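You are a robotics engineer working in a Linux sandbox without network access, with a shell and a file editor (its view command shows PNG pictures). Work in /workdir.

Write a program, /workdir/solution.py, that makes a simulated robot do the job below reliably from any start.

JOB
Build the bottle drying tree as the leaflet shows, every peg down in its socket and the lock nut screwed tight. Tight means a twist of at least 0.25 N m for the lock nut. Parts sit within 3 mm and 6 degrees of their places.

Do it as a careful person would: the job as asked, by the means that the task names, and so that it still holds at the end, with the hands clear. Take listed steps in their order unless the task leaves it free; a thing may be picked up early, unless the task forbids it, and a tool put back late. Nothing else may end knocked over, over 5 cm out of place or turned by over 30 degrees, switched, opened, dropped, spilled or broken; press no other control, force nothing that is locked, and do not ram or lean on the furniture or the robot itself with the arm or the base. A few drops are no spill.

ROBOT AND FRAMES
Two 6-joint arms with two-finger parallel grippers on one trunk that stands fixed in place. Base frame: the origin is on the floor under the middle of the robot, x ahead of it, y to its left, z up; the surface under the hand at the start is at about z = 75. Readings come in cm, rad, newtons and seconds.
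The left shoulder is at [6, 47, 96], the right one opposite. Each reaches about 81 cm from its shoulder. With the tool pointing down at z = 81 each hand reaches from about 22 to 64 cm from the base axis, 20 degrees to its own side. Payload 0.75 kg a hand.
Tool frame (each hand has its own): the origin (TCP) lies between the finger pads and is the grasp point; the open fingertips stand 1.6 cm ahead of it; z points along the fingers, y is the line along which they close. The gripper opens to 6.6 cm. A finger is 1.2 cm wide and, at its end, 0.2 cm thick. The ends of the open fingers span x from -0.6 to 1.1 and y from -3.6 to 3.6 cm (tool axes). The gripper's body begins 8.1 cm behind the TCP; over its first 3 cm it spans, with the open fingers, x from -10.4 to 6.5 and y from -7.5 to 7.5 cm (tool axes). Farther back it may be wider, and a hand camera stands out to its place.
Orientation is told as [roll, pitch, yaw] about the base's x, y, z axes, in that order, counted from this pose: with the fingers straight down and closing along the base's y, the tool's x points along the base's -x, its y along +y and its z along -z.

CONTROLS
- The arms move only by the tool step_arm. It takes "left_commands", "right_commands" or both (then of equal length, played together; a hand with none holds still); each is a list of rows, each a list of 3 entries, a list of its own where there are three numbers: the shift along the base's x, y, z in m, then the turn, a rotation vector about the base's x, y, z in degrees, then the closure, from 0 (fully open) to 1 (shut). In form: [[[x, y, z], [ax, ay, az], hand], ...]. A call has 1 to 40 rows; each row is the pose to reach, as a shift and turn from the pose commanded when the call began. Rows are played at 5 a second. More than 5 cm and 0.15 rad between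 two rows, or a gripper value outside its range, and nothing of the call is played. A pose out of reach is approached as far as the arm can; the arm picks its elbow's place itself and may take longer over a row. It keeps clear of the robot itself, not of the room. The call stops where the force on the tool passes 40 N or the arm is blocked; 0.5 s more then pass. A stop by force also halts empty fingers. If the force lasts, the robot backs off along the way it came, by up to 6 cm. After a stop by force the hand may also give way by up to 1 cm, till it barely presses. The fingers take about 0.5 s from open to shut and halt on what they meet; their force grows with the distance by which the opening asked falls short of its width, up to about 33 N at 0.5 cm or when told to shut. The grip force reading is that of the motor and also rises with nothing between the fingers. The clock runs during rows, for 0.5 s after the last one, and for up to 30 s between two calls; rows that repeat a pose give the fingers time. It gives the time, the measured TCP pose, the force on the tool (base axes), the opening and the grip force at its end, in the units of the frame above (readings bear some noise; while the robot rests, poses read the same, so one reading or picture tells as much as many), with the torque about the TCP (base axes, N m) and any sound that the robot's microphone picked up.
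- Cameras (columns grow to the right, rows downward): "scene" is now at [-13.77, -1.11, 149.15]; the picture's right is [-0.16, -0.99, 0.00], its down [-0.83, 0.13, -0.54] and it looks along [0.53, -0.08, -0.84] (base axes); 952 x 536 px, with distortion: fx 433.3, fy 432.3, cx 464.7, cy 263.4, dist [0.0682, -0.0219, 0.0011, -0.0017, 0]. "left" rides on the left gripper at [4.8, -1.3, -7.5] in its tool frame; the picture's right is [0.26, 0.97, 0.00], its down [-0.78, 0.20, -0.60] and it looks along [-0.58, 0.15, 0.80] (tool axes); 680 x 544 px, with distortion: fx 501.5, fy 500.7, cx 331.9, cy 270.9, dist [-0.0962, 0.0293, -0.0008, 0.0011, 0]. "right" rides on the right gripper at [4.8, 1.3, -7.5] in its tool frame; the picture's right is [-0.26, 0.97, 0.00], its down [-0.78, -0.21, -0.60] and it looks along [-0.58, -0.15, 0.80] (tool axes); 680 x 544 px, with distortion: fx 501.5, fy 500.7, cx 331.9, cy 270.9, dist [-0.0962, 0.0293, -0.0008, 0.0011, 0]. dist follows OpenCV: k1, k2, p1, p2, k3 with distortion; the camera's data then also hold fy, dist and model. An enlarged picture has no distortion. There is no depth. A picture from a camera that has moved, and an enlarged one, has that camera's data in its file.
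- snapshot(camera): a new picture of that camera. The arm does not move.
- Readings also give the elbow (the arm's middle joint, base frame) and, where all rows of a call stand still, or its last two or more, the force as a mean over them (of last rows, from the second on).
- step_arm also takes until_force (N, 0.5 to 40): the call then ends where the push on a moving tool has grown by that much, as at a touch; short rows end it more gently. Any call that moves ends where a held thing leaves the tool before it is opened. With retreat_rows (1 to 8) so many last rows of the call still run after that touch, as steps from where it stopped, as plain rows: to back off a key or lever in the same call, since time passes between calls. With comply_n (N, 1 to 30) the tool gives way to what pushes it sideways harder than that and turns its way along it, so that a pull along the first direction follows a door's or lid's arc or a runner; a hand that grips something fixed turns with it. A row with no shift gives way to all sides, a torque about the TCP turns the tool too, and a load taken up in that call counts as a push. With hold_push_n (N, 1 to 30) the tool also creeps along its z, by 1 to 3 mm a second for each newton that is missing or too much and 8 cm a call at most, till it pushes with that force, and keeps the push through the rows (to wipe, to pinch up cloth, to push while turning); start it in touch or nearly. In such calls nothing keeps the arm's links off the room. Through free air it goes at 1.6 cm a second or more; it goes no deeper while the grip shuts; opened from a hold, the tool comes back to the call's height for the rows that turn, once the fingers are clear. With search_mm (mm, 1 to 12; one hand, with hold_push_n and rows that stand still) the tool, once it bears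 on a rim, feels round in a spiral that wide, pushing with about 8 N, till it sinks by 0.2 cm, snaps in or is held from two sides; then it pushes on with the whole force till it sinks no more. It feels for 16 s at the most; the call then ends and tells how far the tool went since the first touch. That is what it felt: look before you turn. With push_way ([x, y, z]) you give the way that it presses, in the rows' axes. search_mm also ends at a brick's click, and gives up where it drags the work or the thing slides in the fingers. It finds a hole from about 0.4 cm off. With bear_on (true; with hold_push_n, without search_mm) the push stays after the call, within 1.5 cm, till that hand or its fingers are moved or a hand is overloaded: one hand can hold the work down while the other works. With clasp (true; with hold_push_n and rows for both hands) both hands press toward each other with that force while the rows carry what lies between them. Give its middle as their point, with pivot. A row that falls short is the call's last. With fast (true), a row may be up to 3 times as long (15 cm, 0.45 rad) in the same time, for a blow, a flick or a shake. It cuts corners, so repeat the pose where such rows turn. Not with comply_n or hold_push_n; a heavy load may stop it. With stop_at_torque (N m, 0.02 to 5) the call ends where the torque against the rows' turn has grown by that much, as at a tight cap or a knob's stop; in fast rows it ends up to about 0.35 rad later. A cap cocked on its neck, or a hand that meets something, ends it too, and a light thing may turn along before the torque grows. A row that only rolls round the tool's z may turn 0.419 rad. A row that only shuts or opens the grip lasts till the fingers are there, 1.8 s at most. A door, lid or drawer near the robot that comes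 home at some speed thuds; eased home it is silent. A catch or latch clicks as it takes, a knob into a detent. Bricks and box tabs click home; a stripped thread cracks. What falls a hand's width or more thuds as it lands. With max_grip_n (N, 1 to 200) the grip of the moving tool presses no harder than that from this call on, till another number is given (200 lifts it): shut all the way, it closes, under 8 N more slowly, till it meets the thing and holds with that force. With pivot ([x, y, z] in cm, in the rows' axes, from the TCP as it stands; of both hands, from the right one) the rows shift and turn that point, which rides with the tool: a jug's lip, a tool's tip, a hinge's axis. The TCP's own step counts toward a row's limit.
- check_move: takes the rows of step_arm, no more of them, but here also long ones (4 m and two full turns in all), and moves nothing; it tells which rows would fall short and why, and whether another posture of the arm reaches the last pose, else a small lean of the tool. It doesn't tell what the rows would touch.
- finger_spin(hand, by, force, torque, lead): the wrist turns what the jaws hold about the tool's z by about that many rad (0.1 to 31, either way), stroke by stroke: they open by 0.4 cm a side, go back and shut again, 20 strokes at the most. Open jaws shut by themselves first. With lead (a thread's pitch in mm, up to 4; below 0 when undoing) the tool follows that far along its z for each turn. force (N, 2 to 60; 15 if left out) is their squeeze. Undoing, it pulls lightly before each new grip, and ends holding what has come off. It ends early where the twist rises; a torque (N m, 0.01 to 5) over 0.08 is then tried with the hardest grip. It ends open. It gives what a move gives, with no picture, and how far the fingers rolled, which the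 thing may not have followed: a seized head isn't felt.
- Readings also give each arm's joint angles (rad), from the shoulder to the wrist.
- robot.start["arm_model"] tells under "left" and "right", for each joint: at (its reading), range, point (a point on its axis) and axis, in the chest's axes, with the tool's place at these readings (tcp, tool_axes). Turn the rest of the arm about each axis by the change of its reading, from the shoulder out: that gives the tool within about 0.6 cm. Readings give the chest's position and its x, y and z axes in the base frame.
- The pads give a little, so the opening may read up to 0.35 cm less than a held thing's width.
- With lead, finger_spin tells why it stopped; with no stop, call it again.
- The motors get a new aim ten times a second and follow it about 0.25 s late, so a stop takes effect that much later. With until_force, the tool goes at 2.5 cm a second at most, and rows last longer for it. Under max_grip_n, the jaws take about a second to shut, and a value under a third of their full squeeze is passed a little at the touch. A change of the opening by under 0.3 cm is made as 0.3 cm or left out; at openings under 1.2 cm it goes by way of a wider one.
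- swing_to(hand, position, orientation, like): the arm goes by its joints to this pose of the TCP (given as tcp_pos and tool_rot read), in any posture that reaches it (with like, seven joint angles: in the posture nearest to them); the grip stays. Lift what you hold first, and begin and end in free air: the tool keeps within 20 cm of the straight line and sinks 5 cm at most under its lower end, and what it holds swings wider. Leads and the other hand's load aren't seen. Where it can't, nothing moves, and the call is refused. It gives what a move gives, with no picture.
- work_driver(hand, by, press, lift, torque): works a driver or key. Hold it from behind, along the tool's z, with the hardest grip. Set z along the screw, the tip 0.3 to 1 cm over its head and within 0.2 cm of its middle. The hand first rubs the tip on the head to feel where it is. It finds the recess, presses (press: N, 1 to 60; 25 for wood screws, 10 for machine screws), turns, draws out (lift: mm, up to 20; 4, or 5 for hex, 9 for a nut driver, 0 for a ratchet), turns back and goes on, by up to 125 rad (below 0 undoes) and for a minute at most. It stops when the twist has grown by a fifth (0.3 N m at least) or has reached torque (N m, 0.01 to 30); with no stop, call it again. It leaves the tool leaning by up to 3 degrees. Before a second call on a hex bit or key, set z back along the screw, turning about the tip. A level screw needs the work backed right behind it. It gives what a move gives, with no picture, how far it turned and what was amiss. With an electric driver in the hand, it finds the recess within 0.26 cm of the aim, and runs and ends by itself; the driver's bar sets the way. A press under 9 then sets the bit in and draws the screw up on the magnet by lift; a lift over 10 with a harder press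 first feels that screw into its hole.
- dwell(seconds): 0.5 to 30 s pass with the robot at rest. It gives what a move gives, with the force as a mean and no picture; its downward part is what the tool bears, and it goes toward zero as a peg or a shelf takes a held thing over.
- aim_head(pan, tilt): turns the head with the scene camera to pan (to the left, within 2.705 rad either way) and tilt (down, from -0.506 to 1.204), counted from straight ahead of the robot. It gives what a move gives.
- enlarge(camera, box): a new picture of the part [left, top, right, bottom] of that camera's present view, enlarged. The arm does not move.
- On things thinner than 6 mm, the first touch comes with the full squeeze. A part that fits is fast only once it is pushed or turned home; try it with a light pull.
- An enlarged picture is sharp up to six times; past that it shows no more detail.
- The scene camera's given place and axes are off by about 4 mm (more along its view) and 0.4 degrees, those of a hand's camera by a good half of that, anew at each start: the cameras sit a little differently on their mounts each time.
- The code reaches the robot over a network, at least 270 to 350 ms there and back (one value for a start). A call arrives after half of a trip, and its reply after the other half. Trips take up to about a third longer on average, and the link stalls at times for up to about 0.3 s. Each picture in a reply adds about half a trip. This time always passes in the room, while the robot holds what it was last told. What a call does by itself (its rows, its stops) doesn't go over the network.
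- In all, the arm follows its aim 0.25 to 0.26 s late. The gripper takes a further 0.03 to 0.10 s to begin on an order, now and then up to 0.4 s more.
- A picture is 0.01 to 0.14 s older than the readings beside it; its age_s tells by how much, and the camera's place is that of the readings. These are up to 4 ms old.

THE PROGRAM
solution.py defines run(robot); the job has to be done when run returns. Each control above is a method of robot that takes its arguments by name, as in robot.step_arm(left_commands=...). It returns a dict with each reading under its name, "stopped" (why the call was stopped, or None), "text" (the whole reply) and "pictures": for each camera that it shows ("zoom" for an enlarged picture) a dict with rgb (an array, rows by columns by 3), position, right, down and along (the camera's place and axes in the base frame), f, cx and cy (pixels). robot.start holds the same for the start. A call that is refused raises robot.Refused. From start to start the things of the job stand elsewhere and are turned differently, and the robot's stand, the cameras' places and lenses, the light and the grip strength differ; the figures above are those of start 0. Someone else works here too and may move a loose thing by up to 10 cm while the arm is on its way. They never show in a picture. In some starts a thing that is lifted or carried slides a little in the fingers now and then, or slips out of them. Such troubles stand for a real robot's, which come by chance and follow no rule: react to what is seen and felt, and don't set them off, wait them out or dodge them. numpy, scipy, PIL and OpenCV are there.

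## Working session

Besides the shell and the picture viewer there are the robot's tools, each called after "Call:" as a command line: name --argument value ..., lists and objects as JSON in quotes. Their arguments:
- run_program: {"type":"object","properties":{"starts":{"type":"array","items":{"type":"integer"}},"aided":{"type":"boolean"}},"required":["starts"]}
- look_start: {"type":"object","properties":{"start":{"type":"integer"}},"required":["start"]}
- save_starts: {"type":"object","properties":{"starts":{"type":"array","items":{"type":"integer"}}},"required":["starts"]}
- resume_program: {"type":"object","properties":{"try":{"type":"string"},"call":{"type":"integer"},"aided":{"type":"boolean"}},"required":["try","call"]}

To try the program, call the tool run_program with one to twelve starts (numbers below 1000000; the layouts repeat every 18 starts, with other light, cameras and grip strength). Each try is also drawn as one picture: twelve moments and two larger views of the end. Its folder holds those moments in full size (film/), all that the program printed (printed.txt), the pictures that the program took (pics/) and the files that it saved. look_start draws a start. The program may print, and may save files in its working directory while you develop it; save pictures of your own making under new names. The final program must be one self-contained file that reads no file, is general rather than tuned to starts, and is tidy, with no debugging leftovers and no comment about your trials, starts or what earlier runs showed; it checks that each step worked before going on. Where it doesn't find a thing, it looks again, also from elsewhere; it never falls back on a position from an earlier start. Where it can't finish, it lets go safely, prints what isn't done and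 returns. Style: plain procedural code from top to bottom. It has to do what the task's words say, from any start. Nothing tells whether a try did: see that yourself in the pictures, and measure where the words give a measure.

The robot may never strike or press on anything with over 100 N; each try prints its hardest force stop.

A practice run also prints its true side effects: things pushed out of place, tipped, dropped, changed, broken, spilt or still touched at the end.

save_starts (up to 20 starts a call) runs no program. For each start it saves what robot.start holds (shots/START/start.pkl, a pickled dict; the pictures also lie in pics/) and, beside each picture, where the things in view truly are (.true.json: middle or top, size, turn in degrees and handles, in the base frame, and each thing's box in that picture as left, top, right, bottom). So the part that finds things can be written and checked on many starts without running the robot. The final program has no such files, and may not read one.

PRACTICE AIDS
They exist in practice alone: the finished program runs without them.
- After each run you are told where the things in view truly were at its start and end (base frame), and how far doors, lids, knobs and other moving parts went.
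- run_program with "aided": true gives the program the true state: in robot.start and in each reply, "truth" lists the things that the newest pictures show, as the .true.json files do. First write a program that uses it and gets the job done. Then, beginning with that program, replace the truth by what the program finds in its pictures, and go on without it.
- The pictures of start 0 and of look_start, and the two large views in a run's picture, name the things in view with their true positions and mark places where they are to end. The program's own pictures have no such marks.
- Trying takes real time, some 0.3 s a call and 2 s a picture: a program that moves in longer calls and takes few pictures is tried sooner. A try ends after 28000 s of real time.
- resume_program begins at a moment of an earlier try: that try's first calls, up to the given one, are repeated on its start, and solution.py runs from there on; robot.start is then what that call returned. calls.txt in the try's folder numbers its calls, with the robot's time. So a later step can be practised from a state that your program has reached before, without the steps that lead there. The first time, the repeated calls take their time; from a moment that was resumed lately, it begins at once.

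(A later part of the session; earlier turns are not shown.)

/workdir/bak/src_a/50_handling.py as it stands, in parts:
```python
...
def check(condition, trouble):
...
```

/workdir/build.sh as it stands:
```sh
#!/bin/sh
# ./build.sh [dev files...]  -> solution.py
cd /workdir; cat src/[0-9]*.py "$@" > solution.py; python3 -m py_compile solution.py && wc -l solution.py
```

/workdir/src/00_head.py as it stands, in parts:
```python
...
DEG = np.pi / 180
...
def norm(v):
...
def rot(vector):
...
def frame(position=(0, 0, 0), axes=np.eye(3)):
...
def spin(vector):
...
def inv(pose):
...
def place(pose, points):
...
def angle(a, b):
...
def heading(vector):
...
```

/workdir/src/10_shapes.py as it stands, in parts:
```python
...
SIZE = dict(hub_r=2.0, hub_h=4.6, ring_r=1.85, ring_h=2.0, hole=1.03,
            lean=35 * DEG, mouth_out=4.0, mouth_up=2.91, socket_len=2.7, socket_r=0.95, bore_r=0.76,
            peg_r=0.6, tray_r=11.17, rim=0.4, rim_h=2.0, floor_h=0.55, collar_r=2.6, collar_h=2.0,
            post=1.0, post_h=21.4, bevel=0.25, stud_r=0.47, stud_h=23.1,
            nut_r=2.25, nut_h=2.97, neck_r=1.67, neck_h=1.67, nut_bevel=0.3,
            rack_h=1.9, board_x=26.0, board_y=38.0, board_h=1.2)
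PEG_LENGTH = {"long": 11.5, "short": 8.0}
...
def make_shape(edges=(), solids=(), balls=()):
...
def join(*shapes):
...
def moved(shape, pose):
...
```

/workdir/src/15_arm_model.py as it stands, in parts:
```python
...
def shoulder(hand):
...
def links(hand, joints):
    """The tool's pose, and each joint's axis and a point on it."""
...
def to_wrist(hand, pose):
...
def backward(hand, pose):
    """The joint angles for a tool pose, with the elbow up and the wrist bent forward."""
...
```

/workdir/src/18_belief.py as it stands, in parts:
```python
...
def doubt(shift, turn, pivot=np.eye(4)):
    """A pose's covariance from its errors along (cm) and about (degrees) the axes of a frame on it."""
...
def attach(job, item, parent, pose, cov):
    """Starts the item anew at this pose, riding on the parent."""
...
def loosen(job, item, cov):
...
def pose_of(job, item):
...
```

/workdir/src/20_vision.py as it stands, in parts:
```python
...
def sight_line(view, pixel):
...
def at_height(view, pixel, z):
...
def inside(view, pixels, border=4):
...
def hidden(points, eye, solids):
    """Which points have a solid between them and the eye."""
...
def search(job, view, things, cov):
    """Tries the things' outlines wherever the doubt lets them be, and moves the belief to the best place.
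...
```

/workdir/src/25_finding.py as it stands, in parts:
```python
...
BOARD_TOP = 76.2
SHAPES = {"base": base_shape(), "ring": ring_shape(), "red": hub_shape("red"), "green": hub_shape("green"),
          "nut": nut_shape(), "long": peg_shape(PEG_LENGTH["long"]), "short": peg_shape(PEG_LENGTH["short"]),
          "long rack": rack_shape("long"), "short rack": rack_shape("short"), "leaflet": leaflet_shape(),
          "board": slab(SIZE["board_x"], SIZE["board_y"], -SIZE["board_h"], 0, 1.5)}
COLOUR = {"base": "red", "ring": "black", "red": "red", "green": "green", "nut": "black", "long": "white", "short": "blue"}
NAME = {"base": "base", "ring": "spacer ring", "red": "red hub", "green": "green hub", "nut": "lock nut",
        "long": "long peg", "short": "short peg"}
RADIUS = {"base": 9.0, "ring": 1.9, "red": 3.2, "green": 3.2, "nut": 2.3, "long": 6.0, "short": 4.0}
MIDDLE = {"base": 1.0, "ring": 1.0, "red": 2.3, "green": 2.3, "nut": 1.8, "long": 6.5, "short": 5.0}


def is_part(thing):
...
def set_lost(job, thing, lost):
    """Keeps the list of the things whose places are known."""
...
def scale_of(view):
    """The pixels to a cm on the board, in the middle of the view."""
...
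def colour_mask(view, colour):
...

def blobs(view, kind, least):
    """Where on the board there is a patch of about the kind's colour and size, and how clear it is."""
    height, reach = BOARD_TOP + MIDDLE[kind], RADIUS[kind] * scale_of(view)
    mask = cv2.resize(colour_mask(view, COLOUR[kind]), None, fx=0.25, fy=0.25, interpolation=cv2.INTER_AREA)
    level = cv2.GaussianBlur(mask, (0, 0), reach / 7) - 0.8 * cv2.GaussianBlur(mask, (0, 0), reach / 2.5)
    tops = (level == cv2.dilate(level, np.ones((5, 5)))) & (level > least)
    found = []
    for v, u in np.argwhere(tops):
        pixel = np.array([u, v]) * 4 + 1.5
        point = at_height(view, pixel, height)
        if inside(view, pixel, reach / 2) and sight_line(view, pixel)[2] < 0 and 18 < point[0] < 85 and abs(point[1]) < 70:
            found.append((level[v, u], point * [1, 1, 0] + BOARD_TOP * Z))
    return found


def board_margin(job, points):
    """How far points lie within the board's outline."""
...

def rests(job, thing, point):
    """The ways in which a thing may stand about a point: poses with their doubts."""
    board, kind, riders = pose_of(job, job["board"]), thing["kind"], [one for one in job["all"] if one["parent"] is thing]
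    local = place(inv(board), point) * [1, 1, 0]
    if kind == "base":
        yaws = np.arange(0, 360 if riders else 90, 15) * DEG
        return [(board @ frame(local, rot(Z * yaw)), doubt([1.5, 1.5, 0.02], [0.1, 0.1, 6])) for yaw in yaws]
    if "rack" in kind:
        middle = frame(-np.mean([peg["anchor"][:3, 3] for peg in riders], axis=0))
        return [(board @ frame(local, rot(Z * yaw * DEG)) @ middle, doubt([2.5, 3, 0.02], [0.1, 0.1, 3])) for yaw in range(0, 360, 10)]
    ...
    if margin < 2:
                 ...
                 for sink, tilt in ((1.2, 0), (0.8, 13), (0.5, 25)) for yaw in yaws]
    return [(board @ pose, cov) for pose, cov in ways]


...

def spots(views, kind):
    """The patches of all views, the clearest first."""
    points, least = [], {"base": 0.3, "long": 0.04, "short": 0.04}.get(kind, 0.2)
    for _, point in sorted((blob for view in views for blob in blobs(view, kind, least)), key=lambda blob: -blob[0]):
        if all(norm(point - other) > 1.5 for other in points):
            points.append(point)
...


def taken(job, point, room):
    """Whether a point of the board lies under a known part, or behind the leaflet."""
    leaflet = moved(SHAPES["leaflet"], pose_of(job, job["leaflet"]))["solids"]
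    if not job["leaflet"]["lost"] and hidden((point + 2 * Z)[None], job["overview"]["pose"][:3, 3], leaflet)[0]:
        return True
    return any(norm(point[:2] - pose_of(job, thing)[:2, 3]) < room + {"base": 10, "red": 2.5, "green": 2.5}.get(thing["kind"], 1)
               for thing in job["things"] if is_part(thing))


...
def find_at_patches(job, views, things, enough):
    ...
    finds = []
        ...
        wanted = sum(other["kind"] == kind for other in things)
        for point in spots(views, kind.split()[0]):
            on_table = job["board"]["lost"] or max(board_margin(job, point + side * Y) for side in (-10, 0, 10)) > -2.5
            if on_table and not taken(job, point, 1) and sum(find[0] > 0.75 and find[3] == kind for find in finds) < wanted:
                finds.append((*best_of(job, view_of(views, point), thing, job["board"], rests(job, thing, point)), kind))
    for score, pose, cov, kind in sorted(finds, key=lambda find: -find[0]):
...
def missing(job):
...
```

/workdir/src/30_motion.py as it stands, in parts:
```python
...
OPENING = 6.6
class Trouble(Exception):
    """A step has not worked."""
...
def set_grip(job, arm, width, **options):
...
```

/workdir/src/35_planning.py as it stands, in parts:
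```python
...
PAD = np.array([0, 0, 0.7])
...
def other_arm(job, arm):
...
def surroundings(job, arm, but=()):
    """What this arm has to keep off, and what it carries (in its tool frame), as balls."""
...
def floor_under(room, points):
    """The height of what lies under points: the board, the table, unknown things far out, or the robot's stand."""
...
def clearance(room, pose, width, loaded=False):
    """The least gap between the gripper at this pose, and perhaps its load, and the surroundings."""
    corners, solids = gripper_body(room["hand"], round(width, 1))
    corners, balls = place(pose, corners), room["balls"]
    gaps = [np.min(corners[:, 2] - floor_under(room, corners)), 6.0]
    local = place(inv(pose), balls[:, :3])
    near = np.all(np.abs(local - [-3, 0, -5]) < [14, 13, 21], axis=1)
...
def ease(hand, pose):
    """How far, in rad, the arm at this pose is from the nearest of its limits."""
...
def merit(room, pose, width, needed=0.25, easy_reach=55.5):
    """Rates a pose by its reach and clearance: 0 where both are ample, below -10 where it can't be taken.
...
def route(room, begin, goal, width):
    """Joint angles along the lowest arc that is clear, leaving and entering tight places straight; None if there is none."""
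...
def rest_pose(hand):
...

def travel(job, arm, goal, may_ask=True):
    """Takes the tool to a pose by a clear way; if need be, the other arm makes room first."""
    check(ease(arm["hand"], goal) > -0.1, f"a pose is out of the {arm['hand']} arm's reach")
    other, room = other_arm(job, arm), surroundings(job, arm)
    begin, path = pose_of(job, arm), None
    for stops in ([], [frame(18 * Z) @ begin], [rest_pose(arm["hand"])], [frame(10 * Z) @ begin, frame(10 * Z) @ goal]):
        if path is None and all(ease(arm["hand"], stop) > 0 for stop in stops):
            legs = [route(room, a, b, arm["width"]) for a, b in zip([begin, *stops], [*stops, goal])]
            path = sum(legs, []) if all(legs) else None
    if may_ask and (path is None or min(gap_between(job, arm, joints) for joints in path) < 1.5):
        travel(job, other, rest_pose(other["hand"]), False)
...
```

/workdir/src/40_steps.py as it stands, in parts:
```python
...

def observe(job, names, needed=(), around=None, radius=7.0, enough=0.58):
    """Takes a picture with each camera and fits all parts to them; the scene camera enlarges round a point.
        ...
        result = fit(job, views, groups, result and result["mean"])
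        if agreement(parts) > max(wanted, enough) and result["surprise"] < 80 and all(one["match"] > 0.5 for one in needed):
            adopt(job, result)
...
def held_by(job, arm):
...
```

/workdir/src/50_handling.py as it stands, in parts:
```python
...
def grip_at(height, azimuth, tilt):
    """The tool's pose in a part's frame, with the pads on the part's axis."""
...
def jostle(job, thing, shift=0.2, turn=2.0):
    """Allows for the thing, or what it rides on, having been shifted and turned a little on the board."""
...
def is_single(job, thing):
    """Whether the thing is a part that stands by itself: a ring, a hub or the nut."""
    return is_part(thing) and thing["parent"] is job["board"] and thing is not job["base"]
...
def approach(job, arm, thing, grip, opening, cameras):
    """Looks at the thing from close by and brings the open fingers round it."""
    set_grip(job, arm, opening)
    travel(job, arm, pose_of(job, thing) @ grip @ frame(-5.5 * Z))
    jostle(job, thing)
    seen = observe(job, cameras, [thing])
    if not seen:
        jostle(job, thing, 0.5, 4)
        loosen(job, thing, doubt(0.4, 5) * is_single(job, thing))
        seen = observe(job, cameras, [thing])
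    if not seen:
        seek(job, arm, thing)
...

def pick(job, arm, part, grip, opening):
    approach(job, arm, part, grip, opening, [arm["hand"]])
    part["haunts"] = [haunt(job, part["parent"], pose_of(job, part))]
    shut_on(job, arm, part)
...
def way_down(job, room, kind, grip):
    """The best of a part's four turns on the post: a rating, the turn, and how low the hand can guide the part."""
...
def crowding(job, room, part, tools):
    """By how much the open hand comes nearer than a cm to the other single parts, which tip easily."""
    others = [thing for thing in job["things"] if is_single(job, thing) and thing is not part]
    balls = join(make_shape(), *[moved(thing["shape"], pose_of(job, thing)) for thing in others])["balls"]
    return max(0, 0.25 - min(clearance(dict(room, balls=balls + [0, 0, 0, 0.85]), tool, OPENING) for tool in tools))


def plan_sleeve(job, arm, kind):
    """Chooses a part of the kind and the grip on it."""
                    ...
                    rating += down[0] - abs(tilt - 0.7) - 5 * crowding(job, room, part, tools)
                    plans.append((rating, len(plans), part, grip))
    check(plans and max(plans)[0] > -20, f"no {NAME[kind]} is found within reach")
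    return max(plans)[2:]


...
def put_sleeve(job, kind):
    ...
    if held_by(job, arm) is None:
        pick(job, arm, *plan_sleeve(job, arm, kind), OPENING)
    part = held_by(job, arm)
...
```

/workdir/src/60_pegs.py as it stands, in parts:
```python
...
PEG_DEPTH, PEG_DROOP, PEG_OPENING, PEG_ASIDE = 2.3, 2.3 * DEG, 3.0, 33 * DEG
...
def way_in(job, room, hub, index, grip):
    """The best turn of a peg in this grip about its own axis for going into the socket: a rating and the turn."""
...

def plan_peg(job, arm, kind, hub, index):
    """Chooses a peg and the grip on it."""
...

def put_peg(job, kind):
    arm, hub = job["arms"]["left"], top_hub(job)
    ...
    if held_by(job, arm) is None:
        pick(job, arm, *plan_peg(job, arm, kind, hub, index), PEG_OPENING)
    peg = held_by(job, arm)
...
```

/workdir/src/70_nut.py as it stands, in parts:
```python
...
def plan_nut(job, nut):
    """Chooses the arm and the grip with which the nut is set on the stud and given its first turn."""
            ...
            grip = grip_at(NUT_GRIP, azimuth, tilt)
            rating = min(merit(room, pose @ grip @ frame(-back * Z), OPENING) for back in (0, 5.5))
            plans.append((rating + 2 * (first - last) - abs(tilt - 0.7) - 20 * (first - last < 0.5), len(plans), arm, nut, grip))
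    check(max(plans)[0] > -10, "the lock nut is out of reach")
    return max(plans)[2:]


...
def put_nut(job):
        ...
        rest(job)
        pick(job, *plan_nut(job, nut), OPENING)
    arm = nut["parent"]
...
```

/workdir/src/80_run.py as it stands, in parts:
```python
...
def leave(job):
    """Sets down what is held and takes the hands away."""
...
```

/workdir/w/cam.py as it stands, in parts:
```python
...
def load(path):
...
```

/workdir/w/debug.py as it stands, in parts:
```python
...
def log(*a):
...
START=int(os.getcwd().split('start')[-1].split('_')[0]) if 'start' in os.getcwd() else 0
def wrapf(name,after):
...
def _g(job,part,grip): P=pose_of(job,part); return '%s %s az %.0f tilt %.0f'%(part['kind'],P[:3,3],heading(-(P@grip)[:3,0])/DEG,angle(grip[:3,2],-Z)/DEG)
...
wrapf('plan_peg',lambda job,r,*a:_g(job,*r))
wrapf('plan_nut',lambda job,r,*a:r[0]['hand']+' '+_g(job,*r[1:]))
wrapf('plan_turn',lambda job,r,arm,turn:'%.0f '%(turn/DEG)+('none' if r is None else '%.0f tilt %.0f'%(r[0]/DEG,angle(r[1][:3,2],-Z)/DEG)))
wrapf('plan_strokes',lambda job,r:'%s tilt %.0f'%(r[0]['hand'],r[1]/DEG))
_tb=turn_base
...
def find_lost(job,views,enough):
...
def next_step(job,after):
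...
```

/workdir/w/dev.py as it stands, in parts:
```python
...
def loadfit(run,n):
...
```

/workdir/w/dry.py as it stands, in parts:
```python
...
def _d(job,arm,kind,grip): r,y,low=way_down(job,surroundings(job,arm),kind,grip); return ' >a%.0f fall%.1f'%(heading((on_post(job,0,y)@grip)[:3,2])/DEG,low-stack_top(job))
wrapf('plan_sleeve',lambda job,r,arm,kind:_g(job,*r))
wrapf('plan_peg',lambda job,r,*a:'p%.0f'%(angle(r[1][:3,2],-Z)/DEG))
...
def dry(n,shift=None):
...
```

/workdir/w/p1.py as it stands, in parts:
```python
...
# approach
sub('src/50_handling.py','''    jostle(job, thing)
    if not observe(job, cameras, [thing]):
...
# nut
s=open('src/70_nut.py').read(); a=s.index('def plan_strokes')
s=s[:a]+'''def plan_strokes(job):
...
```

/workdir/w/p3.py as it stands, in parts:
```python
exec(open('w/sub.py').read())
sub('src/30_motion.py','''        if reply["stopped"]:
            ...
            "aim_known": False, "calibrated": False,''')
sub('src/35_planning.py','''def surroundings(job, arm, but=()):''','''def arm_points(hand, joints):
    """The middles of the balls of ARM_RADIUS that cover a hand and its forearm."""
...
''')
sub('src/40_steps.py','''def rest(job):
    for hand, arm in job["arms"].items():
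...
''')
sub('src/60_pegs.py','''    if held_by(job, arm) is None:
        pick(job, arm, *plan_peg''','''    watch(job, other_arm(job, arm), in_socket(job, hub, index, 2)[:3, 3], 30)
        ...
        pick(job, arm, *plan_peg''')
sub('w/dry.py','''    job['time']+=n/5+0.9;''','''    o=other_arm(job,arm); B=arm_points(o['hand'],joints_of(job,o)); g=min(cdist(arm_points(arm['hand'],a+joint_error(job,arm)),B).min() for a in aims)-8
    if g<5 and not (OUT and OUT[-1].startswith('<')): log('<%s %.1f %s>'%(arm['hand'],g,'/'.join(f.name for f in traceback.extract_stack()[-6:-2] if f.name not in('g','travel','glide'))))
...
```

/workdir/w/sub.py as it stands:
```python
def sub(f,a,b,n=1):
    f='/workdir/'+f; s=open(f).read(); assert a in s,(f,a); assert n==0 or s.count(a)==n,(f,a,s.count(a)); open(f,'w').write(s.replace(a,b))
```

```bash
cd /workdir && python - <<'E'
exec(open('w/sub.py').read())
f='src/25_finding.py'
sub(f,'''RADIUS = {"base": 9.0, "ring": 1.9, "red": 3.2, "green": 3.2, "nut": 2.3, "long": 6.0, "short": 4.0}
MIDDLE = {"base": 1.0, "ring": 1.0, "red": 2.3, "green": 2.3, "nut": 1.8, "long": 6.5, "short": 5.0}
''','''# A thing's patch of colour: its radius, its height over the board and how clear it is at least.
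PATCH = {"base": (9.0, 1.0, 0.3), "ring": (1.9, 1.0, 0.2), "red": (3.2, 2.3, 0.2), "green": (3.2, 2.3, 0.2),
         "nut": (2.3, 1.8, 0.2), "long": (6.0, 0.8, 0.12), "short": (4.0, 0.8, 0.12),
         "long rack": (6.0, 6.5, 0.04), "short rack": (4.0, 5.0, 0.04)}
# How a fallen part may lie: its tilt, and its turn about its own axis, in degrees.
TIPPED = {"ring": [(90, 0), (90, 30), (90, 60)], "red": [(63, 45)], "green": [(63, 0)], "nut": [(71, 0)],
          "long": [(90, 0)], "short": [(90, 0)]}
''')
sub(f,'''def blobs(view, kind, least):
    """Where on the board there is a patch of about the kind's colour and size, and how clear it is."""
    height, reach = BOARD_TOP + MIDDLE[kind], RADIUS[kind] * scale_of(view)
    mask = cv2.resize(colour_mask(view, COLOUR[kind]), None, fx=0.25, fy=0.25, interpolation=cv2.INTER_AREA)
''','''def blobs(job, view, kind):
    """Where there is a patch of about the kind's colour and size that no known part explains, and how clear it is."""
    radius, height, least = PATCH[kind]
    reach, colour = radius * scale_of(view), COLOUR[kind.split()[0]]
    known = join(make_shape(), *[moved(thing["shape"], pose_of(job, thing)) for thing in job["things"]
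                                 if thing is job["leaflet"] or COLOUR.get(thing["kind"]) == colour])
    mask = cv2.resize(colour_mask(view, colour), None, fx=0.25, fy=0.25, interpolation=cv2.INTER_AREA)
''')
sub(f,'''        point = at_height(view, pixel, height)
        if inside(view, pixel, reach / 2) and sight_line(view, pixel)[2] < 0 and 18 < point[0] < 85 and abs(point[1]) < 70:
            found.append((level[v, u], point * [1, 1, 0] + BOARD_TOP * Z))
''','''        point = at_height(view, pixel, BOARD_TOP + height)
        near = sight_line(view, pixel)[2] < 0 and 18 < point[0] < 85 and abs(point[1]) < 70
        if near and inside(view, pixel, reach / 2) and not hidden(point[None], view["pose"][:3, 3], known["solids"])[0]:
            found.append((level[v, u], point - height * Z))
''')
sub(f,'''def rests(job, thing, point):
    """The ways in which a thing may stand about a point: poses with their doubts."""
    board, kind, riders = pose_of(job, job["board"]), thing["kind"], [one for one in job["all"] if one["parent"] is thing]
    local = place(inv(board), point) * [1, 1, 0]
''','''def in_tray(job, point):
    return not job["base"]["lost"] and norm(point[:2] - pose_of(job, job["base"])[:2, 3]) < SIZE["tray_r"]


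def tipped_over(job, thing, point):
    """The ways in which a fallen part may lie about a point; one with like ends has its top toward its arm."""
    kind, balls, ways = thing["kind"], thing["shape"]["balls"], []
    level = SIZE["floor_h"] if in_tray(job, point) else -SIZE["board_h"] * (board_margin(job, point) < 0)
    toward = heading(shoulder("left" if kind in PEG_LENGTH else "right") - point)
    for tilt, roll in TIPPED[kind]:
        for yaw in np.arange(-90, 90 if tilt == 90 else 270, 10) * DEG:
            lying = spin(Z * (toward + yaw)) @ spin(Y * tilt * DEG) @ spin(Z * roll * DEG)
            points = place(lying, balls[:, :3])
            height = pose_of(job, job["board"])[2, 3] + level - np.min(points[:, 2] - balls[:, 3])
            middle = frame(balls[:, :3].mean(0), rot(-Z * roll * DEG))
            cov = doubt([0.3, 0.7, 0.6 + 0.2 * PEG_LENGTH.get(kind, 0)], [4, 3, 6 * (kind not in PEG_LENGTH) + 0.01], middle)
            ways.append((frame([*(point - points.mean(0))[:2], height]) @ lying, cov))
    return ways


def rests(job, thing, point):
    """The ways in which a thing may rest about a point: poses with their doubts."""
    board, kind, riders = pose_of(job, job["board"]), thing["kind"], [one for one in job["all"] if one["parent"] is thing]
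    local = place(inv(board), point) * [1, 1, 0] + SIZE["floor_h"] * in_tray(job, point) * Z
    if kind in PEG_LENGTH:
        return tipped_over(job, thing, point)
''')
sub(f,'''    return [(board @ pose, cov) for pose, cov in ways]
''','''    return [(board @ pose, cov) for pose, cov in ways] + (tipped_over(job, thing, point) if thing["haunts"] else [])
''')
sub(f,'''def spots(views, kind):
    """The patches of all views, the clearest first."""
    points, least = [], {"base": 0.3, "long": 0.04, "short": 0.04}.get(kind, 0.2)
    for _, point in sorted((blob for view in views for blob in blobs(view, kind, least)), key=lambda blob: -blob[0]):
''','''def spots(job, views, kind):
    """The patches of all views, the clearest first."""
    points = []
    for _, point in sorted((blob for view in views for blob in blobs(job, view, kind)), key=lambda blob: -blob[0]):
''')
sub(f,'''    """Whether a point of the board lies under a known part, or behind the leaflet."""
    leaflet = moved(SHAPES["leaflet"], pose_of(job, job["leaflet"]))["solids"]
    if not job["leaflet"]["lost"] and hidden((point + 2 * Z)[None], job["overview"]["pose"][:3, 3], leaflet)[0]:
        return True
    return any(norm(point[:2] - pose_of(job, thing)[:2, 3]) < room + {"base": 10, "red": 2.5, "green": 2.5}.get(thing["kind"], 1)
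               for thing in job["things"] if is_part(thing))
''','''    """Whether a known part stands within that room of a point of the board."""
    return any(norm(point[:2] - pose_of(job, thing)[:2, 3]) < room + (2.5 if thing["kind"] in ("base", "red", "green") else 1)
               for thing in job["things"] if is_part(thing) and not thing["placed"])
''')
sub(f,'spots(views, kind.split()[0])','spots(job, views, kind)')
sub(f,'''            if on_table and not taken(job, point, 1) and sum(find[0] > 0.75 and find[3] == kind for find in finds) < wanted:
''','''            free = not taken(job, point, 1) and (thing["haunts"] or not in_tray(job, point))
            if on_table and free and sum(find[0] > 0.75 and find[3] == kind for find in finds) < wanted:
''')

f='src/35_planning.py'
sub(f,'''    """The least gap between the gripper at this pose, and perhaps its load, and the surroundings."""''','''    """The least gap between the surroundings and the gripper at this pose, its forearm and perhaps its load."""''')
sub(f,'''    gaps = [np.min(corners[:, 2] - floor_under(room, corners)), 6.0]
''','''    forearm = np.linspace(*links(room["hand"], backward(room["hand"], pose))[2][2:4], 7)
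    gaps = [np.min(corners[:, 2] - floor_under(room, corners)), np.min(cdist(forearm, balls[:, :3]) - balls[:, 3]) - 3, 6.0]
''')
sub(f,'''def travel(job, arm, goal, may_ask=True):
    """Takes the tool to a pose by a clear way; if need be, the other arm makes room first."""
    check(ease(arm["hand"], goal) > -0.1, f"a pose is out of the {arm['hand']} arm's reach")
    other, room = other_arm(job, arm), surroundings(job, arm)
    begin, path = pose_of(job, arm), None
    for stops in ([], [frame(18 * Z) @ begin], [rest_pose(arm["hand"])], [frame(10 * Z) @ begin, frame(10 * Z) @ goal]):
        if path is None and all(ease(arm["hand"], stop) > 0 for stop in stops):
            legs = [route(room, a, b, arm["width"]) for a, b in zip([begin, *stops], [*stops, goal])]
            path = sum(legs, []) if all(legs) else None
''','''def clear_way(room, begin, goal, width):
    """A route, by a detour if need be; None if there is none."""
    for stops in ([], [frame(18 * Z) @ begin], [rest_pose(room["hand"])], [frame(10 * Z) @ begin, frame(10 * Z) @ goal]):
        if all(ease(room["hand"], stop) > 0 for stop in stops):
            legs = [route(room, a, b, width) for a, b in zip([begin, *stops], [*stops, goal])]
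            if all(legs):
                return sum(legs, [])
    return None


def travel(job, arm, goal, may_ask=True):
    """Takes the tool to a pose by a clear way; if need be, the other arm makes room first."""
    check(ease(arm["hand"], goal) > -0.1, f"a pose is out of the {arm['hand']} arm's reach")
    other, path = other_arm(job, arm), clear_way(surroundings(job, arm), pose_of(job, arm), goal, arm["width"])
''')

f='src/40_steps.py'
sub(f,'def observe(job, names, needed=(), around=None, radius=7.0, enough=0.58):','def observe(job, names, needed=(), around=None, radius=7.0, enough=0.58, sure=0.5):')
sub(f,'one["match"] > 0.5 for','one["match"] > sure for')

f='src/50_handling.py'
sub(f,'''    """Whether the thing is a part that stands by itself: a ring, a hub or the nut."""''','''    """Whether the thing is a part that rests by itself on the board."""''')
sub(f,'''    travel(job, arm, pose_of(job, thing) @ grip @ frame(-5.5 * Z))
    jostle(job, thing)
    seen = observe(job, cameras, [thing])
    if not seen:
        jostle(job, thing, 0.5, 4)
        loosen(job, thing, doubt(0.4, 5) * is_single(job, thing))
        seen = observe(job, cameras, [thing])
''','''    travel(job, arm, pose_of(job, thing) @ grip @ frame(-5.5 * Z))
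    jostle(job, thing)
    seen = observe(job, cameras, [thing], sure=0.55)
    if not seen:
        jostle(job, thing, 0.5, 4)
        loosen(job, thing, doubt(0.4, 5) * is_single(job, thing))
        seen = observe(job, cameras, [thing], sure=0.65 if is_single(job, thing) else 0.55)
''')
sub(f,'''def pick(job, arm, part, grip, opening):
    approach(job, arm, part, grip, opening, [arm["hand"]])
''','''def choose(job, kind, plans, opening):
    """Of plans (rating, arm, part, grip), the best one to which the arm has a clear way."""
    for rating, arm, part, grip in sorted(plans, key=lambda plan: -plan[0]):
        room, goal = surroundings(job, arm, [other_arm(job, arm)]), pose_of(job, part) @ grip @ frame(-5.5 * Z)
        if rating > -20 and clear_way(room, pose_of(job, arm), goal, opening):
            return arm, part, grip, opening
    raise Trouble(f"no {NAME[kind]} is found within reach")


def pick(job, arm, part, grip, opening):
    approach(job, arm, part, grip, opening, [arm["hand"]])
''')
sub(f,'''                    plans.append((rating, len(plans), part, grip))
    check(plans and max(plans)[0] > -20, f"no {NAME[kind]} is found within reach")
    return max(plans)[2:]
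''','''                    plans.append((rating, arm, part, grip))
    return choose(job, kind, plans, OPENING)
''')
sub(f,'pick(job, arm, *plan_sleeve(job, arm, kind), OPENING)','pick(job, *plan_sleeve(job, arm, kind))')

f='src/60_pegs.py'
a=open('/workdir/'+f).read(); i=a.index('def plan_peg'); j=a.index('def put_peg')
a=a[:i]+'''def peg_grips(job, arm, peg):
    """Grips on a peg's top, each with its rating and tilt: from above, or with the fingertips if the peg lies."""
    pose, height = pose_of(job, peg), PEG_LENGTH[peg["kind"]] - 1.2
    if is_single(job, peg):
        return [(5 - 5 * back - tilt, tilt, grip_at(height - 0.5, heading(-pose[2]), tilt) @ frame(-back * Z))
                for tilt in np.arange(40, 76, 5) * DEG for back in np.arange(0.3, 1, 0.1)]
    ahead = heading(pose[:3, 3] - shoulder(arm["hand"])) - heading(pose[:3, 0])
    return [(-3 * tilt - 0.3 * abs(turn), tilt, grip_at(height, ahead + turn, tilt))
            for tilt in np.arange(0, 31, 5) * DEG for turn in np.arange(-40, 41, 20) * DEG]


def plan_peg(job, arm, kind, hub, index):
    """Chooses a peg and the grip on it; one that has fallen comes first."""
    room, plans = surroundings(job, arm, [other_arm(job, arm)]), []
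    entry = functools.cache(lambda tilt: way_in(job, room, hub, index, grip_at(PEG_LENGTH[kind] - 1.2, 0, tilt))[0])
    for peg in job["things"]:
        if peg["kind"] == kind and not peg["placed"]:
            for rating, tilt, grip in peg_grips(job, arm, peg):
                tools = [pose_of(job, peg) @ grip @ frame(-back * Z) for back in (0, 5.5)]
                access = min(merit(room, tool, PEG_OPENING, 0.05 if is_single(job, peg) else 0.25) for tool in tools)
                if min(access, entry(tilt)) > -20:
                    plans.append((rating + access + entry(tilt), arm, peg, grip))
    return choose(job, kind, plans, PEG_OPENING)


'''+a[j:]
open('/workdir/'+f,'w').write(a)
sub(f,'pick(job, arm, *plan_peg(job, arm, kind, hub, index), PEG_OPENING)','pick(job, *plan_peg(job, arm, kind, hub, index))')

f='src/70_nut.py'
sub(f,'''            plans.append((rating + 2 * (first - last) - abs(tilt - 0.7) - 20 * (first - last < 0.5), len(plans), arm, nut, grip))
    check(max(plans)[0] > -10, "the lock nut is out of reach")
    return max(plans)[2:]
''','''            if rating > -10 and first - last > 0.5:
                plans.append((rating + 2 * (first - last) - abs(tilt - 0.7), arm, nut, grip))
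    return choose(job, "nut", plans, OPENING)
''')
sub(f,'pick(job, *plan_nut(job, nut), OPENING)','pick(job, *plan_nut(job, nut))')
sub('w/dry.py',"lambda job,r,arm,kind:_g(job,*r))","lambda job,r,arm,kind:_g(job,*r[1:3]))")
sub('w/dry.py',"angle(r[1][:3,2],-Z)/DEG))\nwrapf('plan_nut'","angle(r[2][:3,2],-Z)/DEG))\nwrapf('plan_nut'")
sub('w/dry.py',"_g(job,*r[1:]))","_g(job,*r[1:3]))")
E
sed -n 70,84p w/debug.py | cut -c1-330; export OMP_NUM_THREADS=1; (python w/dry.py 0 2 4 6 8 10 > w/d1.txt & python w/dry.py 1 3 5 7 9 11 > w/d2.txt; wait); cat w/d1.txt w/d2.txt
```

```text
    globals()[name]=g
def _g(job,part,grip): P=pose_of(job,part); return '%s %s az %.0f tilt %.0f'%(part['kind'],P[:3,3],heading(-(P@grip)[:3,0])/DEG,angle(grip[:3,2],-Z)/DEG)
def _b(job): P=pose_of(job,job['base']); return 'base %s %.1f'%(P[:3,3],heading(P[:3,0])/DEG)
def _rel(job,part,M=None): P=inv(pose_of(job,job['base']) if M is None else M)@pose_of(job,part); return str(np.r_[P[:3,3],np.array([*P[:2,2],wrap(heading(P[:3,0]),np.pi/2)])/DEG])
wrapf('plan_sleeve',lambda job,r,arm,kind:_g(job,*r)+' down %s'%np.array(way_down(job,surroundings(job,arm),kind,r[1])))
wrapf('plan_peg',lambda job,r,*a:_g(job,*r))
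wrapf('plan_nut',lambda job,r,*a:r[0]['hand']+' '+_g(job,*r[1:]))
wrapf('plan_turn',lambda job,r,arm,turn:'%.0f '%(turn/DEG)+('none' if r is None else '%.0f tilt %.0f'%(r[0]/DEG,angle(r[1][:3,2],-Z)/DEG)))
wrapf('plan_strokes',lambda job,r:'%s tilt %.0f'%(r[0]['hand'],r[1]/DEG))
_tb=turn_base
def turn_base(job,arm,turn,tool):
    a=on_post(job,0)
    _tb(job,arm,turn,tool); d=twist_to(a,on_post(job,0)); log('TURNED','level %.0f'%stack_top(job),'tilt %.0f'%(angle(tool[:3,2],-Z)/DEG),'stretch %.1f'%max(norm(to_wrist('right',turned(job,y)@tool)) for y in (0,turn)),'asked %.0f got %.0f eff %.2f'%(turn/DEG,d[5]/DEG,d[5]/turn),'shift',DBG['shift'][:2],'moved',d[:2],_b(job))
_ps=plan_shift
def plan_shift(job,arm): DBG['shift']=_ps(job,arm); return DBG['shift']
0 sim 1996 pics 235 strokes 18 cpu 25 | ring (3s) show14 (ask left) red T p0 T p0 T p0 T p0 ring (2s) show15 (ask left) green T p5 T p5 T p10 T T p15 ring (2s) show19 red T p0 T T p0 T T p0 T T p0 right nut <right 0.2 dry/next_step/put_nut/go> (ask right) <right 1.3 > (ask left) right t40
2 sim 2021 pics 237 strokes 18 cpu 20 | ring show14 red T p5 T p5 T T p10 T p15 ring show15 (ask left) green T p20 T p20 T p25 T T p30 ring show15 red T p10 T T p10 T T p10 T T p10 right nut <right 0.1 dry/next_step/put_nut/go> (ask right) <right 0.6 > (ask left) right t40
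4 sim 1963 pics 235 strokes 18 cpu 24 | ring (2s) show14 red T p0 T <right 0.1 put_peg/present_socket/turn_base/go> p0 T p0 T p0 ring (2s) show15 green T p0 T p0 T p5 T T p10 ring (2s) show19 red T p0 T T p0 T T p0 T T p0 right nut <right 1.1 dry/next_step/put_nut/go> right t40
6 sim 2012 pics 237 strokes 18 cpu 26 | ring (2s) show14 red T p5 T p5 T T p10 T p15 ring (3s) show15 green T p15 T p20 T p25 T T p30 ring (2s) show19 red T p5 T T p5 T T p5 T T p5 right nut <right 0.2 dry/next_step/put_nut/go> (ask right) <right 0.8 > (ask left) right t40
8 sim 1984 pics 235 strokes 18 cpu 23 | ring (2s) show14 red T p0 T <right 1.3 put_peg/present_socket/turn_base/go> p0 T p5 T p5 ring (2s) show15 green T p10 T p10 T p15 T T p20 ring show19 red T p0 T T p0 T T p0 T T p0 right nut <right 0.1 dry/next_step/put_nut/go> (ask right) <right 0.6 > (ask left) right t40
10 sim 1943 pics 235 strokes 18 cpu 20 | ring (2s) show14 red T p0 T p0 T p0 T p0 ring (2s) show15 green T p0 T p0 T p5 T T p5 ring show19 red T p0 T T p0 T T p0 T T p0 right nut <right 1.2 dry/next_step/put_nut/go> right t40
1 sim 1957 pics 235 strokes 18 cpu 24 | ring (2s) show14 red T p0 T p0 T p0 T p0 ring (2s) show15 green T p0 T p0 T p5 T T p10 ring show19 red T p0 T T p0 T T p0 T T p0 right nut <right 1.2 dry/next_step/put_nut/go> right t40
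3 sim 1990 pics 235 strokes 18 cpu 25 | ring (3s) show14 red (ask left) T p0 T p0 T p5 T p5 ring (2s) show15 green T p10 T p15 T p15 T T p25 ring (2s) show19 red T p0 T T p0 T T p0 T T p0 right nut <right 1.2 dry/next_step/put_nut/go> right t40
5 sim 1947 pics 235 strokes 18 cpu 24 | ring (2s) show14 red T p0 T p0 T p0 T p0 ring (2s) show15 green T p0 T p0 T p5 T T p5 ring show19 red T p0 T T p0 T T p0 T T p0 right nut <right 0.7 dry/next_step/put_nut/go> right t40
7 sim 1961 pics 235 strokes 18 cpu 24 | ring (3s) show14 (ask left) red T p0 T p0 T p0 T p0 ring (2s) show15 green T p0 T p0 T p5 T T p5 ring (2s) show19 red T p0 T T p0 T T p0 T T p0 right nut <right 0.1 dry/next_step/put_nut/go> (ask right) <right 1.2 > (ask left) right t40
9 sim 1813 pics 227 strokes 18 cpu 21 | ring (2s) show14 red T p0 T <right 0.5 put_peg/present_socket/turn_base/go> p0 T <right 0.4 put_peg/present_socket/turn_base/go> p0 T <right -0.5 put_peg/present_socket/turn_base/go> p0 ring (2s) show15 green p0 T p0 T p0 T p0 ring show19 red p0 T p0 T T p0 T T p0 right nut <right 1.2 dry/next_step/put_nut/go> right t40
11 sim 2004 pics 235 strokes 18 cpu 21 | ring (2s) show14 (ask left) red T p0 T <right 1.2 put_peg/present_socket/turn_base/go> p0 T p5 T p5 ring (2s) show15 green T p10 T p10 T p15 T T p20 ring show19 red T p0 T T p0 T T p0 T T p0 right nut <right 0.1 dry/next_step/put_nut/go> (ask right) <right 0.5 > (ask left) right t40
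```

```bash
cd /workdir && python - <<'E'
exec(open('w/sub.py').read())
sub('w/debug.py',"_g(job,*r)+' down %s'%np.array(way_down(job,surroundings(job,arm),kind,r[1])))","_g(job,*r[1:3])+' down %s'%np.array(way_down(job,surroundings(job,arm),kind,r[2])))")
sub('w/debug.py',"wrapf('plan_peg',lambda job,r,*a:_g(job,*r))","wrapf('plan_peg',lambda job,r,*a:_g(job,*r[1:3])+' pads %s'%(r[2]@frame(PAD))[:3,3])")
sub('w/debug.py',"_g(job,*r[1:]))","_g(job,*r[1:3]))")
E
cat > w/refind.py <<'E'
exec(open('w/dev.py').read())
import re
for run in sys.argv[1:]:
    L=open(f'runs/{run}/log.txt').read().split('\n')
    for i,l in enumerate(L):
        m=re.search(r'find_lost (\d+) (.*)',l)
        if not m: continue
        job,views,_=loadfit(run,int(m[1])); t=time.process_time(); was=missing(job)
        find_lost(job,views,0.6)
        H=next(x for x in L[i:] if 'HUNT' in x); ref=[(k,np.array(p.split(),float)) for k,p in re.findall(r'(\w+) [\d.]+ \[([^\]]*)\]',H)]
        odd=[(t['kind'],pose_of(job,t)[:3,3].round(1),round(float(pose_of(job,t)[2,2]),2)) for t in was if not t['lost'] and (min([norm(p-pose_of(job,t)[:2,3]) for k,p in ref if t['kind'].endswith(k)]+[9])>0.4 or pose_of(job,t)[2,2]<.85)]
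        print(run,m[1],'was',m[2],'now',[t['kind'] for t in missing(job)],odd,'cpu %.1f'%(time.process_time()-t),flush=True)
E
export OMP_NUM_THREADS=1; (python w/refind.py 028_start{43,47,50,51,52,53} > w/d1.txt & python w/refind.py 028_start{37,38,41,42,45} > w/d2.txt; wait); cat w/d1.txt w/d2.txt
python - <<'E'
exec(open('w/dry.py').read())
job=loadfit('028_start49',122)[0]; job.update(time=0,pics=0,strokes=0,tight=False)
for t in job['all']:
    if t['lost'] and t['haunts']: set_lost(job,t,False)
try:
    while not job['tight']: next_step(job,False)
    leave(job)
except Trouble as e: log('TROUBLE',e)
print(OUT)
E
```

```text
028_start43 1 was [] now [] [] cpu 8.5
028_start43 118 was [] now [] [] cpu 3.5
028_start47 1 was [] now [] [] cpu 7.7
028_start47 10 was [] now [] [] cpu 4.1
028_start50 1 was [] now [] [] cpu 8.1
028_start51 1 was [] now [] [] cpu 7.6
028_start52 1 was [] now [] [] cpu 7.8
028_start52 86 was [] now [] [] cpu 3.4
028_start53 1 was [] now [] [] cpu 9.3
028_start37 1 was [] now [] [] cpu 8.4
028_start38 1 was [] now [] [] cpu 8.0
028_start38 10 was [] now [] [] cpu 3.2
028_start41 1 was [] now [] [] cpu 9.3
028_start42 1 was [] now [] [] cpu 7.1
028_start45 1 was [] now [] [] cpu 7.6
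['right nut (8s)', '<right 0.2 <module>/next_step/put_nut/go>', '(ask right)', '<right 0.9 >', '(ask left)', 'right t40']
```

```bash
cd /workdir && export OMP_NUM_THREADS=1; cat > w/nutplan.py <<'E'
exec(open('w/dev.py').read())
job=loadfit('028_start49',122)[0]
for t in job['all']:
    if t['lost'] and t['haunts']: set_lost(job,t,False)
nut=job['nut']
def rep(p):
    attach(job,nut,job['board'],frame([*p,76.1]),doubt(.1,.1)); t=time.process_time()
    try: arm,part,grip,_=plan_nut(job,nut)
    except Trouble as e: print(p,e); return
    tool=pose_of(job,nut)@grip; room=surroundings(job,arm,[nut,other_arm(job,arm)]); room['board']=frame(-30*Z)@room['board']
    room['balls']=room['balls'][room['balls'][:,2]>79]
    print(p,arm['hand'],'az %.0f tilt %.0f'%(heading(tool[:3,2])/DEG,angle(tool[:3,2],-Z)/DEG),'tree gap %.1f %.1f'%tuple(clearance(room,tool@frame(-b*Z),6.6) for b in (0,5.5)),'stretch %.1f'%norm(to_wrist(arm['hand'],tool)),'cpu %.1f'%(time.process_time()-t),flush=True)
for p in [(41.7,10.5),(43,13.9),(35.8,16.5),(40.4,4.4),(39.6,1.1+3),(36.6,6.5),(31,12.4),(29,16),(47,6),(50,8),(54,6),(33,-8.6),(31,-2.8),(45,-25),(56,-24),(31,25)]: rep(p)
E
python w/nutplan.py
```

```text
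(41.7, 10.5) right az 60 tilt 35 tree gap 3.1 1.2 stretch 55.8 cpu 2.2
(43, 13.9) left az -0 tilt 55 tree gap 6.0 6.0 stretch 39.1 cpu 0.3
(35.8, 16.5) left az 30 tilt 55 tree gap 6.0 3.2 stretch 42.2 cpu 0.3
(40.4, 4.4) right az 15 tilt 40 tree gap 1.0 2.3 stretch 52.6 cpu 1.0
(39.6, 4.1) right az 15 tilt 40 tree gap 1.4 2.4 stretch 52.0 cpu 1.1
(36.6, 6.5) right az 30 tilt 35 tree gap 3.2 3.2 stretch 51.7 cpu 0.9
(31, 12.4) right az 45 tilt 35 tree gap 6.0 6.0 stretch 53.7 cpu 0.9
(29, 16) right az 90 tilt 40 tree gap 6.0 5.7 stretch 54.8 cpu 0.7
(47, 6) right az 15 tilt 40 tree gap 1.4 0.5 stretch 57.0 cpu 1.1
(50, 8) left az -0 tilt 55 tree gap 3.8 4.6 stretch 47.8 cpu 0.4
(54, 6) left az -15 tilt 55 tree gap 2.7 4.1 stretch 48.7 cpu 0.3
(33, -8.6) right az -0 tilt 40 tree gap 2.9 4.6 stretch 40.8 cpu 0.8
(31, -2.8) right az -0 tilt 35 tree gap 5.0 5.7 stretch 46.1 cpu 0.9
(45, -25) right az 105 tilt 40 tree gap 2.8 4.2 stretch 43.5 cpu 0.4
(56, -24) right az 75 tilt 40 tree gap 2.5 4.5 stretch 47.7 cpu 0.4
(31, 25) left az -120 tilt 55 tree gap 6.0 6.0 stretch 34.7 cpu 0.4
```

```bash
cd /workdir && python - <<'E'
exec(open('w/sub.py').read())
f='src/50_handling.py'
sub(f,'''    """By how much the open hand comes nearer than a cm to the other single parts, which tip easily."""
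    others = [thing for thing in job["things"] if is_single(job, thing) and thing is not part]
    balls = join(make_shape(), *[moved(thing["shape"], pose_of(job, thing)) for thing in others])["balls"]
    return max(0, 0.25 - min(clearance(dict(room, balls=balls + [0, 0, 0, 0.85]), tool, OPENING) for tool in tools))
''','''    """By how much the open hand comes too near to the tree, or to the other single parts, which tip easily."""
    balls = np.vstack([moved(thing["shape"], pose_of(job, thing))["balls"] + [0, 0, 0, margin] for thing in job["things"]
                       for margin in [1.5 * thing["placed"] + 0.85 * is_single(job, thing)]
                       if margin and thing is not part or thing is job["base"]])
    return max(0, 0.25 - min(clearance(dict(room, balls=balls), tool, OPENING) for tool in tools))
''')
f='src/70_nut.py'
sub(f,'''            rating = min(merit(room, pose @ grip @ frame(-back * Z), OPENING) for back in (0, 5.5))
            if rating > -10 and first - last > 0.5:
                plans.append((rating + 2 * (first - last) - abs(tilt - 0.7), arm, nut, grip))
''','''            tools = [pose @ grip @ frame(-back * Z) for back in (0, 5.5)]
            rating = min(merit(room, tool, OPENING) for tool in tools)
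            if rating > -10 and first - last > 0.5:
                rating += 2 * (first - last) - abs(tilt - 0.7) - 5 * crowding(job, room, nut, tools)
                plans.append((rating, arm, nut, grip))
''')
E
export OMP_NUM_THREADS=1; python w/nutplan.py; grep -A42 "PLAN_NUT" runs/028_start51/log.txt | grep -E "PRESS|LOOK_AT|BEAR" | cut -c1-210; cat w/e15.py
```

```text
(41.7, 10.5) right az 30 tilt 45 tree gap 4.2 4.2 stretch 55.3 cpu 1.1
(43, 13.9) left az -0 tilt 55 tree gap 6.0 6.0 stretch 39.1 cpu 0.4
(35.8, 16.5) left az 30 tilt 55 tree gap 6.0 3.2 stretch 42.2 cpu 0.5
(40.4, 4.4) right az -0 tilt 40 tree gap 2.4 3.3 stretch 55.6 cpu 1.2
(39.6, 4.1) right az 15 tilt 45 tree gap 1.8 2.8 stretch 51.3 cpu 1.3
(36.6, 6.5) right az 30 tilt 35 tree gap 3.2 3.2 stretch 51.7 cpu 1.0
(31, 12.4) right az 45 tilt 35 tree gap 6.0 6.0 stretch 53.7 cpu 1.1
(29, 16) right az 90 tilt 40 tree gap 6.0 5.7 stretch 54.8 cpu 0.8
(47, 6) left az -75 tilt 55 tree gap 6.0 6.0 stretch 44.5 cpu 0.4
(50, 8) left az -0 tilt 55 tree gap 3.8 4.6 stretch 47.8 cpu 0.4
(54, 6) left az -15 tilt 55 tree gap 2.7 4.1 stretch 48.7 cpu 0.4
(33, -8.6) right az -0 tilt 40 tree gap 2.9 4.6 stretch 40.8 cpu 1.0
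(31, -2.8) right az -0 tilt 35 tree gap 5.0 5.7 stretch 46.1 cpu 1.1
(45, -25) right az 105 tilt 40 tree gap 2.8 4.2 stretch 43.5 cpu 0.5
(56, -24) right az 75 tilt 40 tree gap 2.5 4.5 stretch 47.7 cpu 0.5
(31, 25) left az -120 tilt 55 tree gap 6.0 6.0 stretch 34.7 cpu 0.5
[ 1766  4693] LOOK_AT_HELD nut 0.77 pads [ 0.04 -0.01  2.41 -0.79 54.98] rel [-0.21 -0.09 24.49 -0.27  0.1  30.78] cpu 0.9
[ 1773  4716] LOOK_AT_HELD nut 0.69 pads [ 0.04 -0.01  2.44  0.37 58.09] rel [-0.05 -0.2  23.34 -1.27  3.1  30.18] cpu 0.8
[ 1783  4740] BEAR miss [-0.04 -0.03 -0.22  0.38 -0.61  0.24] M [-0.14, -0.18, -0.13] w 4.43 cpu 0.0
[ 1783  4740] PRESS [ 0.01 -0.   22.88  0.72 -0.11 30.76] F [-1.6, 2.6, 8.6] cpu 0.0
[ 1789  4773] BEAR miss [ 0.03 -0.01 -0.04  0.3  -0.34  0.32] M [-0.18, -0.28, 0.27] w 4.4 cpu 0.0
[ 1789  4773] PRESS [ -0.04   0.03  22.96   0.46   0.   -39.16] F [-18.6, 16.1, -1.0] cpu 0.0
[ 1789  4785] LOOK_AT_HELD nut 0.78 pads [ 0.04 -0.01  2.46 -0.45 57.98] rel [ -0.    -0.1   22.88  -0.07   0.4  -39.32] cpu 0.9
[ 1792  4795] BEAR miss [-0.05  0.05  0.    0.25  0.26  0.09] M [0.11, 0.24, -0.06] w 4.4 cpu 0.0
[ 1792  4795] PRESS [  0.    -0.09  22.88  -0.03   0.36 -39.39] F [-17.7, 17.2, -1.4] cpu 0.0

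if START%18 in (0,3,4):
    ORDER=['nut']; stack_top=lambda job:21.68
else:
    ORDER=ORDER[:6]; tighten_nut=lambda job: job.update(tight=True)
```

```bash
cd /workdir && python - <<'E'
exec(open('w/sub.py').read())
f='src/50_handling.py'
sub(f,'''    balls = np.vstack([moved(thing["shape"], pose_of(job, thing))["balls"] + [0, 0, 0, margin] for thing in job["things"]
                       for margin in [1.5 * thing["placed"] + 0.85 * is_single(job, thing)]
                       if margin and thing is not part or thing is job["base"]])
    return max(0, 0.25 - min(clearance(dict(room, balls=balls), tool, OPENING) for tool in tools))
''','''    balls = [moved(thing["shape"], pose_of(job, thing))["balls"] + [0, 0, 0, 1.5 * thing["placed"] + 0.85 * is_single(job, thing)]
             for thing in job["things"] if is_part(thing) and thing is not part]
    return max(0, 0.25 - min(clearance(dict(room, balls=np.vstack(balls)), tool, OPENING) for tool in tools))
''')
E
cat > w/e16.py <<'E'

ORDER=['ring','red','long','short']; tighten_nut=lambda job: job.update(tight=True)
K=START%6
DROPS={0:{'long':.0,'short':.5},1:{'long':.3,'short':.7},2:{'long':.5,'short':.0},3:{'long':.7,'short':.35},4:{'long':1.,'ring':.6},5:{'long':.4,'red':.4}}[K]
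_glide=glide
def glide(job,arm,path,*a,**k):
    import sys
    part=held_by(job,arm)
    if part is not None and part['kind'] in DROPS and sys._getframe(1).f_code.co_name=='travel':
        n=int(DROPS.pop(part['kind'])*len(path))
        if n: _glide(job,arm,path[:n],*a,**k)
        log('DROP',part['kind'],pose_of(job,part)[:3,3]); set_grip(job,arm,arm['width']+1.2); set_grip(job,arm,arm['width']); set_grip(job,arm,0)
        path=path[n:] or path[-1:]
    return _glide(job,arm,path,*a,**k)
_next2=next_step
def next_step(job,after):
    if job['reply']['time_s']>800: print('CAP'); job['tight']=True; return
    return _next2(job,after)
E
./build.sh w/debug.py w/e16.py
```

```text
2161 solution.py
```

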